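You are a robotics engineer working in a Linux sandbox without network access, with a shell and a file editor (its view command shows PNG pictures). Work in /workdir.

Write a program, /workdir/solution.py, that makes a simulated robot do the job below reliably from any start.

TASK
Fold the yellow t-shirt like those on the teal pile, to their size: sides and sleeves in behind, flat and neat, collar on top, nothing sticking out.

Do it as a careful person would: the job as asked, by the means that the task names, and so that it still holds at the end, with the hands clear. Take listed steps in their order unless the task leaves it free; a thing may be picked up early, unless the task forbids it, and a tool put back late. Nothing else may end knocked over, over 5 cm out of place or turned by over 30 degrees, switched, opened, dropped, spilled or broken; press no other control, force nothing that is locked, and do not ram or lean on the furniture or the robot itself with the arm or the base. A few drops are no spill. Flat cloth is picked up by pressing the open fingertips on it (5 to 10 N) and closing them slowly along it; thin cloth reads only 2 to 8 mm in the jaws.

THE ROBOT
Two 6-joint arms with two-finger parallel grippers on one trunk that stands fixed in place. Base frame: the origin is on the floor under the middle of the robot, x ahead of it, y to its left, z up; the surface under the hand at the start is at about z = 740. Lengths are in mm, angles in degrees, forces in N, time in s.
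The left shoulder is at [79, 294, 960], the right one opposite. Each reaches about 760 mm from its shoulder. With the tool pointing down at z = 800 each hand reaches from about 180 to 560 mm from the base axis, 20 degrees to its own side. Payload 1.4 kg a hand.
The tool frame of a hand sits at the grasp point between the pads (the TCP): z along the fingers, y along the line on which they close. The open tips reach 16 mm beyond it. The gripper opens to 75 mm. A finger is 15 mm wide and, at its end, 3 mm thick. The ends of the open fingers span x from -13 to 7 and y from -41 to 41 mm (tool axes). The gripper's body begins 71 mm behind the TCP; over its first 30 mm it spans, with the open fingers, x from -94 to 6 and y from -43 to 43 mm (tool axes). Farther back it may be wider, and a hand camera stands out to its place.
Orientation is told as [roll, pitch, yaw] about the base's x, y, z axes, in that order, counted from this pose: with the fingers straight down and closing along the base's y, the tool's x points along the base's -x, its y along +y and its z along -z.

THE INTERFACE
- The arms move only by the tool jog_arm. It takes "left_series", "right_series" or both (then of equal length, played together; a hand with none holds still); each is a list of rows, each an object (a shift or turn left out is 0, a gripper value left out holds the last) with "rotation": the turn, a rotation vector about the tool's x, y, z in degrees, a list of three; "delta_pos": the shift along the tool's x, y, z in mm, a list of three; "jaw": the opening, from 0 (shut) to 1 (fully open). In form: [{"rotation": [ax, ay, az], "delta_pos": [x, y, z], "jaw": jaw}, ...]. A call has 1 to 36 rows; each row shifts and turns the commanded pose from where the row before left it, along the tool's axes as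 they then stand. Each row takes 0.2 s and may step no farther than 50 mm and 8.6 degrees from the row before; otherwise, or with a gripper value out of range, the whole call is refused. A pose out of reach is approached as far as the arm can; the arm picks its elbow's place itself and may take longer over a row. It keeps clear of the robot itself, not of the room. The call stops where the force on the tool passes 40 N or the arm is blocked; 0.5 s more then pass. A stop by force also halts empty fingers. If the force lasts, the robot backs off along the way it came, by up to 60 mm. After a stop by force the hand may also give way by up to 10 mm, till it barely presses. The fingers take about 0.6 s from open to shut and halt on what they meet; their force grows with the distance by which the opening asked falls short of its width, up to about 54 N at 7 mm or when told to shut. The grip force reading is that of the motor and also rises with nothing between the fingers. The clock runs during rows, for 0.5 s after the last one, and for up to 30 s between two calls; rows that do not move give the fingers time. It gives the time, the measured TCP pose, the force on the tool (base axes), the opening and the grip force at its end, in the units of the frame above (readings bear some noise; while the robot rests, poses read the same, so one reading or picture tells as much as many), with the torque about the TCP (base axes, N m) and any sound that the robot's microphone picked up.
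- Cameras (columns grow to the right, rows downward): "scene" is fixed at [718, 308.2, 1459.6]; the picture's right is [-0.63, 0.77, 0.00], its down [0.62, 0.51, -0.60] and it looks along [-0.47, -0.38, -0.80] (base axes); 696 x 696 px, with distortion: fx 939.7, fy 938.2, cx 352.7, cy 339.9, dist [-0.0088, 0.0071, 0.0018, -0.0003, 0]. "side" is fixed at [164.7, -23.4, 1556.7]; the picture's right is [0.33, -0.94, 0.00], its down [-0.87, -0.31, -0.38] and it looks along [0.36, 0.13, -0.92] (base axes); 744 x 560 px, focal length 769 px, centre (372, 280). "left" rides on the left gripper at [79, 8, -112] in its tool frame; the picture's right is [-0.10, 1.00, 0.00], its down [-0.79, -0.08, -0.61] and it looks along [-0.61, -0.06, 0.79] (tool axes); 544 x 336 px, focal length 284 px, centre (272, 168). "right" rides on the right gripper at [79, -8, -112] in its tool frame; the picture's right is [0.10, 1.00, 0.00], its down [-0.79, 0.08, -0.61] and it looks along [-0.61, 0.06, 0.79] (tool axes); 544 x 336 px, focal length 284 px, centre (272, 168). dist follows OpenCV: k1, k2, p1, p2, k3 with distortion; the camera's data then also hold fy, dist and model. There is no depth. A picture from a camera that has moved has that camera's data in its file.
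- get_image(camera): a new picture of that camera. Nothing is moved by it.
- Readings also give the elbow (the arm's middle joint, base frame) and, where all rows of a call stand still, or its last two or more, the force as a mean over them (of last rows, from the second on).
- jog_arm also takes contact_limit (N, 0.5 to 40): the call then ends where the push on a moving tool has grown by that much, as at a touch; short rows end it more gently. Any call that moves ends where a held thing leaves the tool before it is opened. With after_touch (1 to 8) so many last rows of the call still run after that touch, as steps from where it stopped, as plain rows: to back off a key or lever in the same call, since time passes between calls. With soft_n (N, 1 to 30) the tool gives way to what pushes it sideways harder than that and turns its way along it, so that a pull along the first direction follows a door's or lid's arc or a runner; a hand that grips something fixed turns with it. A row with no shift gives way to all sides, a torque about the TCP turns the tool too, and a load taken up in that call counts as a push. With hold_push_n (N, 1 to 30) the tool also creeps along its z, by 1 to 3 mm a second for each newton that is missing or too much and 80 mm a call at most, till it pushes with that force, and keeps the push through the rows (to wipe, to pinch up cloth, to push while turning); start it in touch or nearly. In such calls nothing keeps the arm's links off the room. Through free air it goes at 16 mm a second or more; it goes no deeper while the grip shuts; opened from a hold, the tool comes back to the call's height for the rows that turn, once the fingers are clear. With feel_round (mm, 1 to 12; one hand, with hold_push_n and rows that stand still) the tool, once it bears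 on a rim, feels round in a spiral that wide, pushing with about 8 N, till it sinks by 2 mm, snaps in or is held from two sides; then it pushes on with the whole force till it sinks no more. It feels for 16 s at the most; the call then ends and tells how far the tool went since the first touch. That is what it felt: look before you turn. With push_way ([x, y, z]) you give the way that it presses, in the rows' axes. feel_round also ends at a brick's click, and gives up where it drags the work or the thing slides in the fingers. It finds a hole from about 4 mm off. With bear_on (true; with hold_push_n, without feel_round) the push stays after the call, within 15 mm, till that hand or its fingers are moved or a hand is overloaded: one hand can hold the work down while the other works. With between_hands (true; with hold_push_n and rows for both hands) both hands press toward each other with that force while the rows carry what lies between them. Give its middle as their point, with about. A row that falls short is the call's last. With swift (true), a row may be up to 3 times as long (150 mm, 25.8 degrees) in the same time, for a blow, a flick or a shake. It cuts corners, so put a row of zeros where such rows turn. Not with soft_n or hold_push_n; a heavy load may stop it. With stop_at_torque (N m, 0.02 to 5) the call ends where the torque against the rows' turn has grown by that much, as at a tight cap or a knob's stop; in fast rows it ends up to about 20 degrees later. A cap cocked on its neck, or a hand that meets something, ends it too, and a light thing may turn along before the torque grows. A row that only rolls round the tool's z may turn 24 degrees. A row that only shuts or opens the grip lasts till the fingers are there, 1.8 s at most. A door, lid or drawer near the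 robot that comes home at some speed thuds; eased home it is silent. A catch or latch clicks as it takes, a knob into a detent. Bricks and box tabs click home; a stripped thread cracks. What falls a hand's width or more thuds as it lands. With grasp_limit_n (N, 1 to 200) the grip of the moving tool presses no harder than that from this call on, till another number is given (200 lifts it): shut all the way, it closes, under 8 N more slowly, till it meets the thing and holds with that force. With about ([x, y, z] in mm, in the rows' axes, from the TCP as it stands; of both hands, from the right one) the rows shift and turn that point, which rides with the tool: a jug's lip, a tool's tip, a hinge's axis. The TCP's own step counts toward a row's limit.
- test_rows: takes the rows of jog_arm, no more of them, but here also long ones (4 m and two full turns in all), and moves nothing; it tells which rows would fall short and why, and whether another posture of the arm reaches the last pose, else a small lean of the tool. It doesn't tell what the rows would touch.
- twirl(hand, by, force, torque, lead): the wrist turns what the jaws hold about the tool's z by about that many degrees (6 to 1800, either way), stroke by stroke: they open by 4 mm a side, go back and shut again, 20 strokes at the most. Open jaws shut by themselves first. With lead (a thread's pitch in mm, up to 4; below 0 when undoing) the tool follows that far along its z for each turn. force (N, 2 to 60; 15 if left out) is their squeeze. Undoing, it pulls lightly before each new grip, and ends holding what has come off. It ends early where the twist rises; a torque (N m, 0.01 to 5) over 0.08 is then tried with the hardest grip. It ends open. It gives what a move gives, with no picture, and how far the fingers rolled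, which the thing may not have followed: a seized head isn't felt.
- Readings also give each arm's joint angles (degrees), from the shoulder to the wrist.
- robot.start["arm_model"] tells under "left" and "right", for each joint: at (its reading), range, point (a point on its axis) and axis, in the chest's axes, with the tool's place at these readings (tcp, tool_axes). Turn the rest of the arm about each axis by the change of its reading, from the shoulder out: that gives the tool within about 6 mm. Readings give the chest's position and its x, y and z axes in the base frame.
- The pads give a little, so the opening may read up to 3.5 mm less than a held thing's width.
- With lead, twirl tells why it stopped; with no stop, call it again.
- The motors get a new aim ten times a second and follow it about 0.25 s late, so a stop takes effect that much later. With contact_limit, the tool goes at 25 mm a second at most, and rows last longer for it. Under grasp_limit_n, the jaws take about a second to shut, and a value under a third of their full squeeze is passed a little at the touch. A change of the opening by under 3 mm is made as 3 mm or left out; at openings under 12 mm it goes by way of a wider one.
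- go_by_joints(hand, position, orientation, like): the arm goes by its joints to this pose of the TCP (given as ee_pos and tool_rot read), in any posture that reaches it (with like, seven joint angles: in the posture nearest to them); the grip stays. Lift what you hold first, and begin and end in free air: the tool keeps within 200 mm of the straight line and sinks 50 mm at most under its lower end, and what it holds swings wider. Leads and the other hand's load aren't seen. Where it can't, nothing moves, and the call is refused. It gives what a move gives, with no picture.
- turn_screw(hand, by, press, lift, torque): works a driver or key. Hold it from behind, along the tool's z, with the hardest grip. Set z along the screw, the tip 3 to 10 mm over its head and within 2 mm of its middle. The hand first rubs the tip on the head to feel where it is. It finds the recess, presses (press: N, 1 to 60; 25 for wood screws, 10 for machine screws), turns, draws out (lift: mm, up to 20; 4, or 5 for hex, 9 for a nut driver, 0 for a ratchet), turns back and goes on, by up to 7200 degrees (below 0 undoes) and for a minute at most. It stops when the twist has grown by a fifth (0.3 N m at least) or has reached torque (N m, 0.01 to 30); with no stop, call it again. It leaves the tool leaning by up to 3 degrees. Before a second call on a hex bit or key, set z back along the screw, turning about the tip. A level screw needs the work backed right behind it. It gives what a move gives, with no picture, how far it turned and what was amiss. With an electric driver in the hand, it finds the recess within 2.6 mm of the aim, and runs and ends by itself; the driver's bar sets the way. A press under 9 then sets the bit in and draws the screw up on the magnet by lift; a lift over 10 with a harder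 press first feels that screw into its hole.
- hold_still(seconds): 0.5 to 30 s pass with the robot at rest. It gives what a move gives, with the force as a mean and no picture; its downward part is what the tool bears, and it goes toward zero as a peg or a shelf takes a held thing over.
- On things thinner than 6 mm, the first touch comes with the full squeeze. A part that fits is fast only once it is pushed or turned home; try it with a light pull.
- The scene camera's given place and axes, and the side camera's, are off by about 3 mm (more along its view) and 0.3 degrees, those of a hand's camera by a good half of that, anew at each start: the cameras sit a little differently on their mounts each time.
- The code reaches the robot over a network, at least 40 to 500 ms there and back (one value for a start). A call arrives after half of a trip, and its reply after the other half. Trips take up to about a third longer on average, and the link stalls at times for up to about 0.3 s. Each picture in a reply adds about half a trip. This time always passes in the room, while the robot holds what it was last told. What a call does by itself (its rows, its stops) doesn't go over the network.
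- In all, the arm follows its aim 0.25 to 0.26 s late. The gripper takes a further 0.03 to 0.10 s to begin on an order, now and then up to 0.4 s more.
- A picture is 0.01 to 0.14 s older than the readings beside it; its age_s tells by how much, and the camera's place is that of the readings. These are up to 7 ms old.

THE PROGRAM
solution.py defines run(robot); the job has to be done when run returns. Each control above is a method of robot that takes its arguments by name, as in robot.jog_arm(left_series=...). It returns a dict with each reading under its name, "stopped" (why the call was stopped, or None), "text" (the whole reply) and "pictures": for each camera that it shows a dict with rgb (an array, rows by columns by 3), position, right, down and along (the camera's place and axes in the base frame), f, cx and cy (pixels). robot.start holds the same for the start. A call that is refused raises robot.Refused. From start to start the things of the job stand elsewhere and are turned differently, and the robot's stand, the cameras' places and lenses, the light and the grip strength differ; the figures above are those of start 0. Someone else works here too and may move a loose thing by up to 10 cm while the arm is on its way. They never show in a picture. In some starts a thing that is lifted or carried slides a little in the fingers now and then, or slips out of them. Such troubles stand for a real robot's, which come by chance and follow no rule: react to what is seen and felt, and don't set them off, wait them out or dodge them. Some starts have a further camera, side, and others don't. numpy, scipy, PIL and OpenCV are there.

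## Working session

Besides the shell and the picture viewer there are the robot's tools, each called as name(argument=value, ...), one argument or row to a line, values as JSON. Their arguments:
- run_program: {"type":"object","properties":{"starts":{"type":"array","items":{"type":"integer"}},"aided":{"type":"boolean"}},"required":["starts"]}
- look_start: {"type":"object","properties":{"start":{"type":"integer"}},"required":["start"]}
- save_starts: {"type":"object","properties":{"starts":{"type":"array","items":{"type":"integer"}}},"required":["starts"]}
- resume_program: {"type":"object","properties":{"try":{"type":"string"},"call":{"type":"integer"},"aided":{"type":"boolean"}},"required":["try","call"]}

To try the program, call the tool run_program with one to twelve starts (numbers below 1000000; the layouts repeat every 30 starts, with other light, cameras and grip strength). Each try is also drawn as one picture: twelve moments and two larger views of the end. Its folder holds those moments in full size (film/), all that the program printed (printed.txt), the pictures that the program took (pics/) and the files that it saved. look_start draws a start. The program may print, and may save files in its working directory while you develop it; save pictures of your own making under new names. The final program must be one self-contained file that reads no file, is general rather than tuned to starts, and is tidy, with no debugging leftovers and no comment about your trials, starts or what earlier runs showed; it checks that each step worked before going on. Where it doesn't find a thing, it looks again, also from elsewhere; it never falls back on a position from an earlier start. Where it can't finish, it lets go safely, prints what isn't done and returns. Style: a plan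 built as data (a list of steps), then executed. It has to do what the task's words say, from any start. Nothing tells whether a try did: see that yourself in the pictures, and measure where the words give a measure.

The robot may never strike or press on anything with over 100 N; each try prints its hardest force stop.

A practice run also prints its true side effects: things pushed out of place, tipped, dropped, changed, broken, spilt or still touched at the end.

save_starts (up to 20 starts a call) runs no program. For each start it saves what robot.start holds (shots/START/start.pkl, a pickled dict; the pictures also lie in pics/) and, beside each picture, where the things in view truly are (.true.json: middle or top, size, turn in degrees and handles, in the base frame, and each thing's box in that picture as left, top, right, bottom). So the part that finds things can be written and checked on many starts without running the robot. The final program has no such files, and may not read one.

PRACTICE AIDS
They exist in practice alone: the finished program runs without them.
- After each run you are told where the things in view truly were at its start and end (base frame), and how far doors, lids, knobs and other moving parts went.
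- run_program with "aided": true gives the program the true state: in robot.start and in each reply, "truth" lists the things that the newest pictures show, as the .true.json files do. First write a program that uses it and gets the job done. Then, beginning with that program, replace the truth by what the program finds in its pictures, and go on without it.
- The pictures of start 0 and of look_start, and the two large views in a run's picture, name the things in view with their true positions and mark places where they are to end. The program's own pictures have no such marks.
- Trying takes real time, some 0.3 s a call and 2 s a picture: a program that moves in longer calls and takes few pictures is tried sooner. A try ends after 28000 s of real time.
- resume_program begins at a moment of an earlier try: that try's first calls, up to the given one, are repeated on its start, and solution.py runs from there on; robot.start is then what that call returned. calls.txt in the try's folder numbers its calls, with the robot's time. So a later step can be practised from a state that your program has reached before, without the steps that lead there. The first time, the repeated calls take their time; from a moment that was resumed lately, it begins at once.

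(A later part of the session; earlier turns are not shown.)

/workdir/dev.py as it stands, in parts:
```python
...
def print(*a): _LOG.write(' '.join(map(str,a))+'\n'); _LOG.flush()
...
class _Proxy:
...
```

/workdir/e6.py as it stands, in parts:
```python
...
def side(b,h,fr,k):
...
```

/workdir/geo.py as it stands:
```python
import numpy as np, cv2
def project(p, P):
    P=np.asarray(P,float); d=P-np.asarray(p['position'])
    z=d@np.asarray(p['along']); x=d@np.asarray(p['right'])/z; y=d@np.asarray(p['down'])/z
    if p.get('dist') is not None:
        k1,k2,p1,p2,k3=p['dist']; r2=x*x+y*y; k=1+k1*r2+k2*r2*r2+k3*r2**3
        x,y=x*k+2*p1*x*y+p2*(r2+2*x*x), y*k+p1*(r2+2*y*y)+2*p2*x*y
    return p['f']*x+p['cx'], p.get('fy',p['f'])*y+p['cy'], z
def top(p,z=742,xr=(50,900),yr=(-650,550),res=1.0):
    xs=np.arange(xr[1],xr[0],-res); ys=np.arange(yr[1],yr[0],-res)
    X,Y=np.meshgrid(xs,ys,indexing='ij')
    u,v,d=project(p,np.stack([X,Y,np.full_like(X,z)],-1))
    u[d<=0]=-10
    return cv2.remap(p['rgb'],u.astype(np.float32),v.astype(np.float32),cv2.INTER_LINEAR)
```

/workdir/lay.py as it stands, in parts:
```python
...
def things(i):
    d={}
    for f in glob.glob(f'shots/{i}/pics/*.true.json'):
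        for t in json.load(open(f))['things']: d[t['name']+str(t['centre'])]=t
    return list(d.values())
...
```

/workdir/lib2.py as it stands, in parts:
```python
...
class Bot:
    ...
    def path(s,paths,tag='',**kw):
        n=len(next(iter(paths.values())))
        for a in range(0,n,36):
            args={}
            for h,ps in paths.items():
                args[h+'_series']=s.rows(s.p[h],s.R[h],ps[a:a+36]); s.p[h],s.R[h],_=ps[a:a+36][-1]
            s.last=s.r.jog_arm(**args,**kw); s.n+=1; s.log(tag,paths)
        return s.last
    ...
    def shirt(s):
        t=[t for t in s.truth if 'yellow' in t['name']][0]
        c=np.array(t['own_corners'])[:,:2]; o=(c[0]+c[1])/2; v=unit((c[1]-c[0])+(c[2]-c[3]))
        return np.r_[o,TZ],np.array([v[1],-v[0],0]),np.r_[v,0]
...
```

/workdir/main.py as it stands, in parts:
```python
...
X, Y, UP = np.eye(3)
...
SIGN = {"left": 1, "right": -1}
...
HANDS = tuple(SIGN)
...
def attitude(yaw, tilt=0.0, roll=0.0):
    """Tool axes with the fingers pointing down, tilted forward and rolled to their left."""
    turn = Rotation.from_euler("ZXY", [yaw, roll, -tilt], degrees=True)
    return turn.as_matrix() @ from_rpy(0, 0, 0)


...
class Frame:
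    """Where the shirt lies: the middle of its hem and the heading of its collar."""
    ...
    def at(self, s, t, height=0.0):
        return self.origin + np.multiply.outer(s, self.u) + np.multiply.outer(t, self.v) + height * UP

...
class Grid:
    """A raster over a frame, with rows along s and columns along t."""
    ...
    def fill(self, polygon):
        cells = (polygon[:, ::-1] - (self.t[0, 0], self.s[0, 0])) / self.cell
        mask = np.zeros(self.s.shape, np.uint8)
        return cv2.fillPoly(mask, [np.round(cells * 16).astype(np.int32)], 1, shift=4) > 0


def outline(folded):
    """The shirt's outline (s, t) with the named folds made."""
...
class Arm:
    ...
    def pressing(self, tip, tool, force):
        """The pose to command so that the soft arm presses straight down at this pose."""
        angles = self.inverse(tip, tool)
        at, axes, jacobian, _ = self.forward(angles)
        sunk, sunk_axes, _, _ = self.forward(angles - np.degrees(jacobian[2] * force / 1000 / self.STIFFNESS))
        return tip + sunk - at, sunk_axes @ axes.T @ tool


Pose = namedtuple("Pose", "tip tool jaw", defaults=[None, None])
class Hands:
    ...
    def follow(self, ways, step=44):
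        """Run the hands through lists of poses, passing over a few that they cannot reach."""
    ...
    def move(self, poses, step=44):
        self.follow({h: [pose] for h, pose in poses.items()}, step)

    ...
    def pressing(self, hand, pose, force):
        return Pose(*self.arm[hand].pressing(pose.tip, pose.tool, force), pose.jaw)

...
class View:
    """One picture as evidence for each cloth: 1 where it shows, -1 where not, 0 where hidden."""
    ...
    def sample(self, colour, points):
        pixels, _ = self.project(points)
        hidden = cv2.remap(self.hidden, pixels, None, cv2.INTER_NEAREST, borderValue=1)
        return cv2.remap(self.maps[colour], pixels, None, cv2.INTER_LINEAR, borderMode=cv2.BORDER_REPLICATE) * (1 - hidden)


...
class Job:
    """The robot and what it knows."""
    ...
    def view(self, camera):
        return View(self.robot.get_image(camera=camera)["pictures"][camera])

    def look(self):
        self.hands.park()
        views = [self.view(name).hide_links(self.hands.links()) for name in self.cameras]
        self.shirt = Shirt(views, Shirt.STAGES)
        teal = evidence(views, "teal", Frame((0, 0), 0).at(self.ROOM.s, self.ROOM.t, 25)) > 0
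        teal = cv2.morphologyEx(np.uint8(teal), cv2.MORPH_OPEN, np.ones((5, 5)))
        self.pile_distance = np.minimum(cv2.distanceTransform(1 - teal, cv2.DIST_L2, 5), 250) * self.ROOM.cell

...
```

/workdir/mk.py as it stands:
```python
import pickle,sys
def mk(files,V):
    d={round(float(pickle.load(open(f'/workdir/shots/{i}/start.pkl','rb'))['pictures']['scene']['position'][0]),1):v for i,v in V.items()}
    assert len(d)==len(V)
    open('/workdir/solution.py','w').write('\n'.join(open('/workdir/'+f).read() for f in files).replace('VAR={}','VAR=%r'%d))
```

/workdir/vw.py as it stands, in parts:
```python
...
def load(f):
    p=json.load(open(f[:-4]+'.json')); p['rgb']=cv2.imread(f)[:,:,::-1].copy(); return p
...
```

```bash
cd /workdir && tail -3 runs/017_start12/calls.txt; tail -3 runs/017_start192/calls.txt; cat > e9.py <<'E'
class _R2:
    def __init__(s,r):
        s.r=r; s.start=dict(r.start); s.start.setdefault('arm_model',_ARM); s.Refused=r.Refused
    def __getattr__(s,a): return getattr(s.r,a)
_run0=run
def run(robot): 
    try: _run(_Proxy(_R2(robot)))
    except Exception: print(_tb.format_exc()); raise
def profile(job,c):
    hands=job.hands
    P={h:Pose(c+SIGN[h]*Y*150+25*UP,attitude(-SIGN[h]*90,45),75) for h in ('left',)}
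    hands.follow({h:[p._replace(tip=p.tip+60*UP+40*SIGN[h]*Y),p] for h,p in P.items()})
    job.view('left')
def _run(robot):
    job=Job(robot); job.cameras=['side']; job.look(); f=job.shirt.frame; hands=job.hands
    profile(job,f.at(95,0)); job.look()
    for spots in ([(14,62),(14,40)],[(60,45),(110,45)]):
        for s,t in spots:
            P={h:Pose(f.at(s,-SIGN[h]*t,60),attitude(-SIGN[h]*75,32),30) for h in HANDS}
            hands.move(P)
            low={h:hands.pressing(h,Pose(p.tip-52*UP,p.tool),10) for h,p in P.items()}
            hands.move(low,step=12); hands.move(P,step=20)
        job.look()
    profile(job,f.at(95,0)); job.look()
E
python3 - <<'E'
import sys,pickle; sys.path.insert(0,'/workdir')
from mk import mk
mk(['main.py','dev.py','e9.py'],{})
st=pickle.load(open('/workdir/shots/12/start.pkl','rb'))
import numpy as np
am={h:{k:np.array(v).tolist() for k,v in m.items()} for h,m in st['arm_model'].items() if h in('left','right')}
open('/workdir/solution.py','a').write('\n_ARM=%r\n'%am)
E
```

```text
64 94.4 s jog_arm
65 94.6 s get_image
66 95.0 s get_image
56 89.9 s jog_arm
57 90.1 s get_image
58 90.3 s get_image
```

resume_program(
  try="017_start12",
  call=66,
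  aided=true,
)

```text
start 12: the program ran to its end; ended at 151 s after 26 calls; force stops 0; side effects: none; picture: runs/018_start12/film.png
truly, at the start (base frame, mm): yellow t-shirt middle [458.0, 43.0, 742.0], its own corners (two of the hem, then the upper outer ends) [[253.0, -108.0, 742.0], [252.0, 193.0, 742.0], [558.0, 274.0, 743.0], [560.0, -187.0, 743.0]], the middle of its top edge [638.0, 44.0, 742.0], 100% lying open; folded teal t-shirt middle [454.0, -393.0, 770.0], turned -81.0 degrees; folded teal t-shirt middle [459.0, -384.0, 750.0], turned -83.0 degrees
truly, at the end (base frame, mm): yellow t-shirt middle [334.0, -4.0, 752.0], its own corners (two of the hem, then the upper outer ends) [[265.0, -46.0, 750.0], [267.0, 33.0, 749.0], [276.0, 73.0, 751.0], [317.0, -36.0, 749.0]], the middle of its top edge [229.0, -5.0, 742.0], 32% lying open; glazed lid middle [414.0, 545.0, 758.0], turned 0.0 degrees; folded teal t-shirt middle [454.0, -393.0, 770.0], turned -81.0 degrees; folded teal t-shirt middle [459.0, -384.0, 750.0], turned -83.0 degrees; short divider middle [414.0, 725.0, 770.0], turned 0.0 degrees; divider rack middle [414.0, 725.0, 753.0], turned -90.0 degrees; short divider middle [414.0, 757.0, 770.0], turned 0.0 degrees
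```

```bash
cd /workdir && grep "TRUTH\|LOOK\|!!\|_run" runs/018_start12/log.txt | cut -c1-170; python3 - <<'E'
import cv2,glob,numpy as np
from vw import *
fs=sorted(glob.glob('runs/018_start12/pics/*left.png'))[-2:]
ims=[cv2.resize(cv2.imread(f)[40:260],None,fx=1.6,fy=1.6,interpolation=cv2.INTER_CUBIC) for f in fs]
fs=sorted(glob.glob('runs/018_start12/pics/*side.png'))[-5:]
tt=[cv2.resize(top(load(f),760,(190,470),(-140,140),0.8)[:,:,::-1],(348,348)) for f in fs]
cv2.imwrite('view/z.png',np.vstack([np.hstack(ims),np.hstack(tt)]))
E
```

```text
[2] TRUTH top 784.0 c [333.0, -2.0, 756.0] [[264.0, -45.0, 753.0], [266.0, 36.0, 748.0], [274.0, 76.0, 756.0], [319.0, -36.0, 755.0]] [236.0, -3.0, 742.0]
[2] LOOK ('left', 'right', 'collar') [424.0, -1.0] 179.7 seen 1.00 like 0.935 L [91, 94, 96, 85] R [89, 92, 93, 90] s -4 198 rect [190.0, 203.0]
[6] TRUTH top 784.0 c [333.0, -2.0, 756.0] [[264.0, -45.0, 753.0], [266.0, 36.0, 748.0], [274.0, 76.0, 756.0], [319.0, -36.0, 755.0]] [236.0, -3.0, 742.0]
[6] LOOK ('left', 'right', 'collar') [424.0, -1.0] 179.7 seen 1.00 like 0.934 L [91, 94, 96, 85] R [89, 92, 93, 90] s -4 198 rect [190.0, 203.0]
[7 10s t=110.3] _run:706 l cmd=[410.0, 61.0, 800.0] tip=[413.9, 64.2, 800.3] rot=[-1.0, -32.0, -74.0] F=[-4.0, 3.0, 1.0] w=29.9 g=0.1
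[7 10s t=110.3] _run:706 r cmd=[410.0, -63.0, 800.0] tip=[410.5, -65.0, 801.2] rot=[0.0, -32.0, 74.0] F=[-4.0, -2.0, 0.0] w=30.1 g=0.0
[8 18s t=112.8] _run:708 l cmd=[377.0, 87.0, 713.0] tip=[399.7, 73.2, 747.7] rot=[-4.0, -29.0, -72.0] F=[-5.0, 4.0, 18.0] w=30.1 g=0.4
[8 18s t=112.8] _run:708 r cmd=[376.0, -89.0, 713.0] tip=[394.0, -73.7, 746.0] rot=[4.0, -29.0, 72.0] F=[-3.0, -3.0, 17.0] w=30.1 g=0.9
[9 25s t=114.6] _run:708 l cmd=[410.0, 61.0, 800.0] tip=[412.2, 65.7, 793.4] rot=[-1.0, -32.0, -73.0] F=[3.0, -1.0, -1.0] w=29.9 g=0.0
[9 25s t=114.6] _run:708 r cmd=[410.0, -63.0, 800.0] tip=[409.9, -65.4, 796.5] rot=[1.0, -32.0, 74.0] F=[-1.0, -0.0, -1.0] w=30.1 g=0.1
[10 27s t=115.5] _run:706 l cmd=[410.0, 39.0, 800.0] tip=[413.3, 42.8, 800.0] rot=[-0.0, -32.0, -74.0] F=[-3.0, 2.0, 0.0] w=29.9 g=0.0
[10 27s t=115.5] _run:706 r cmd=[410.0, -41.0, 800.0] tip=[410.6, -45.3, 802.5] rot=[0.0, -32.0, 74.0] F=[-2.0, -1.0, 0.0] w=30.1 g=0.1
[11 34s t=118.0] _run:708 l cmd=[377.0, 67.0, 710.0] tip=[401.2, 50.3, 749.6] rot=[-3.0, -30.0, -72.0] F=[-4.0, 4.0, 18.0] w=30.1 g=1.1
[11 34s t=118.0] _run:708 r cmd=[376.0, -69.0, 711.0] tip=[401.1, -49.5, 750.9] rot=[2.0, -30.0, 73.0] F=[-3.0, -2.0, 17.0] w=29.9 g=0.1
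[12 41s t=119.8] _run:708 l cmd=[410.0, 39.0, 800.0] tip=[410.2, 45.4, 793.5] rot=[-2.0, -31.0, -73.0] F=[-3.0, 2.0, -3.0] w=29.9 g=0.1
[12 41s t=119.8] _run:708 r cmd=[410.0, -41.0, 800.0] tip=[410.0, -47.3, 796.1] rot=[1.0, -31.0, 74.0] F=[3.0, 2.0, -1.0] w=29.9 g=0.0
[14] TRUTH top 780.0 c [335.0, -3.0, 754.0] [[264.0, -49.0, 750.0], [268.0, 35.0, 747.0], [277.0, 74.0, 755.0], [320.0, -36.0, 756.0]] [237.0, -5.0, 742.0]
[14] LOOK ('left', 'right', 'collar') [425.0, -4.0] 179.3 seen 1.00 like 0.934 L [86, 93, 97, 85] R [88, 91, 93, 91] s -2 199 rect [202.0, 191.0]
[15 47s t=127.9] _run:706 l cmd=[364.0, 44.0, 800.0] tip=[367.3, 48.4, 799.8] rot=[-1.0, -32.0, -74.0] F=[-4.0, 3.0, 0.0] w=29.9 g=0.0
[15 47s t=127.9] _run:706 r cmd=[364.0, -46.0, 800.0] tip=[364.8, -50.5, 800.9] rot=[0.0, -32.0, 74.0] F=[-4.0, -3.0, 2.0] w=30.1 g=0.1
[16 54s t=130.2] _run:708 l cmd=[333.0, 73.0, 716.0] tip=[356.5, 56.1, 750.0] rot=[-2.0, -29.0, -72.0] F=[-5.0, 4.0, 20.0] w=29.9 g=0.2
[16 54s t=130.2] _run:708 r cmd=[333.0, -75.0, 716.0] tip=[354.2, -54.3, 751.7] rot=[2.0, -30.0, 73.0] F=[-3.0, -4.0, 19.0] w=29.9 g=0.1
[17 62s t=131.9] _run:708 l cmd=[364.0, 44.0, 800.0] tip=[367.3, 47.5, 796.0] rot=[-1.0, -31.0, -74.0] F=[-2.0, -0.0, -0.0] w=29.9 g=0.1
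[17 62s t=131.9] _run:708 r cmd=[364.0, -46.0, 800.0] tip=[366.1, -47.7, 798.4] rot=[0.0, -32.0, 74.0] F=[4.0, 2.0, -2.0] w=30.1 g=0.0
[18 63s t=133.0] _run:706 l cmd=[314.0, 45.0, 800.0] tip=[317.8, 46.8, 798.4] rot=[-1.0, -32.0, -74.0] F=[4.0, -1.0, 0.0] w=29.9 g=0.1
[18 63s t=133.0] _run:706 r cmd=[314.0, -45.0, 800.0] tip=[317.4, -45.7, 799.8] rot=[0.0, -32.0, 74.0] F=[2.0, 2.0, -0.0] w=30.1 g=0.0
[19 70s t=135.3] _run:708 l cmd=[286.0, 75.0, 720.0] tip=[309.2, 51.2, 751.6] rot=[-2.0, -30.0, -73.0] F=[-4.0, 6.0, 22.0] w=29.9 g=0.5
[19 70s t=135.3] _run:708 r cmd=[286.0, -76.0, 720.0] tip=[309.2, -51.3, 752.3] rot=[1.0, -31.0, 74.0] F=[-3.0, -3.0, 19.0] w=29.9 g=0.1
[20 78s t=137.0] _run:708 l cmd=[314.0, 45.0, 800.0] tip=[314.8, 46.8, 797.3] rot=[-1.0, -32.0, -74.0] F=[1.0, -0.0, -2.0] w=29.9 g=0.0
[20 78s t=137.0] _run:708 r cmd=[314.0, -45.0, 800.0] tip=[314.9, -48.5, 797.7] rot=[0.0, -32.0, 74.0] F=[-1.0, -2.0, -2.0] w=30.1 g=0.1
[22] TRUTH top 772.0 c [334.0, -4.0, 752.0] [[265.0, -46.0, 750.0], [267.0, 33.0, 749.0], [276.0, 73.0, 751.0], [317.0, -36.0, 749.0]] [229.0, -5.0, 742.0]
[22] LOOK ('left', 'right', 'collar') [422.0, -5.0] 180.3 seen 1.00 like 0.922 L [86, 94, 100, 90] R [90, 91, 92, 95] s -5 202 rect [195.0, 208.0]
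[26] TRUTH top 772.0 c [334.0, -4.0, 752.0] [[265.0, -46.0, 750.0], [267.0, 33.0, 749.0], [276.0, 73.0, 751.0], [317.0, -36.0, 749.0]] [229.0, -5.0, 742.0]
[26] LOOK ('left', 'right', 'collar') [422.0, -5.0] 180.3 seen 1.00 like 0.922 L [86, 94, 100, 90] R [90, 91, 92, 95] s -5 202 rect [195.0, 208.0]
```

View /workdir/view/z.png

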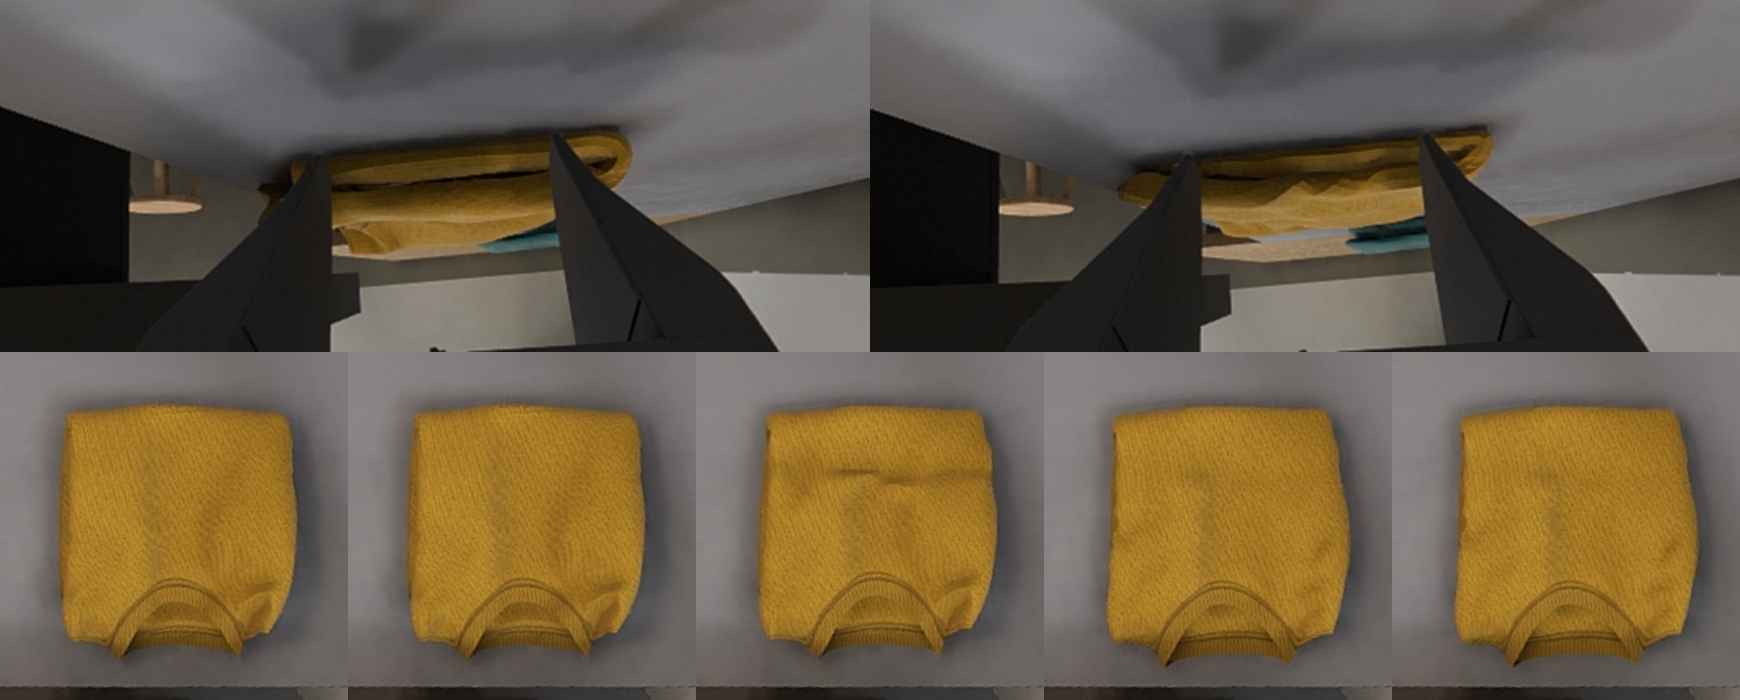

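```bash
cd /workdir && python3 - <<'E'
import cv2,glob,numpy as np,pickle,collections,os
from lay import things
from geo import top
from main import *
C=collections.Counter(); S=collections.Counter(); ims=[]; cov=[]
for d in sorted(os.listdir('shots'),key=int):
    T=things(d); te=[t for t in T if 'teal' in t['name']]
    C[len(te),tuple(te[0]['size']) if te else None]+=1
    y=[t for t in T if 'yellow' in t['name']][0]; c=np.array(y['own_corners']); S[round(np.linalg.norm(c[0]-c[1])/2)*2,round(np.linalg.norm(c[2]-c[3])/2)*2]+=1
    st=pickle.load(open(f'shots/{d}/start.pkl','rb'))
    g=Grid(-10,410,250,5.); m=g.fill(outline(())); P=Frame((260,0),0).at(g.s,g.t)
    r=[]
    for cam in('side','scene'):
        r.append(View(st['pictures'][cam]).sample('yellow',P)!=0 if cam in st['pictures'] else m*False)
    cov.append((d,int(100*r[0][m].mean()),int(100*r[1][m].mean()),int(100*(r[0]|r[1])[m].mean())))
    if te and len(ims)<5:
        t=max(te,key=lambda t:t['centre'][2]); x,y,_=t['centre']
        for cam in ('scene','side'):
            im=top(st['pictures'][cam],780,(x-140,x+140),(y-140,y+140),0.8)
            if (View(dict(rgb=im)).maps['teal']>0).mean()>0.42: ims.append(im[:,:,::-1]); break
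print(C,S); print(' '.join('%s:%d/%d/%d'%c for c in cov))
cv2.imwrite('view/z.png',np.hstack(ims))
E
```

```text
Counter({(2, (180.0, 199.0, 20.0)): 61}) Counter({(302, 460): 29, (302, 462): 19, (300, 460): 13})
0:100/96/100 1:100/90/100 2:100/79/100 3:100/83/100 4:83/74/95 5:99/67/100 6:100/64/100 7:98/100/100 8:100/69/100 9:64/100/100 10:100/86/100 11:98/98/100 12:100/81/100 13:100/82/100 14:100/73/100 15:100/91/100 16:99/68/99 17:100/84/100 18:100/76/100 19:100/67/100 20:100/75/100 21:76/100/100 22:100/68/100 23:100/95/100 24:96/67/96 25:100/67/100 26:100/96/100 27:100/80/100 28:100/90/100 29:100/96/100 30:99/99/100 31:100/79/100 32:100/55/100 33:100/87/100 34:100/84/100 35:95/100/100 36:100/92/100 37:100/96/100 38:100/66/100 39:100/41/100 42:100/77/100 72:100/71/100 102:100/78/100 132:91/74/99 162:100/78/100 192:100/88/100 222:100/84/100 252:98/75/98 282:100/88/100 312:100/82/100 342:100/91/100 1000:100/91/100 1001:75/100/100 1002:100/75/100 1003:100/80/100 1004:100/69/100 50005:100/67/100 50006:100/99/100 777777:100/100/100 999998:100/96/100 999999:100/38/100
```

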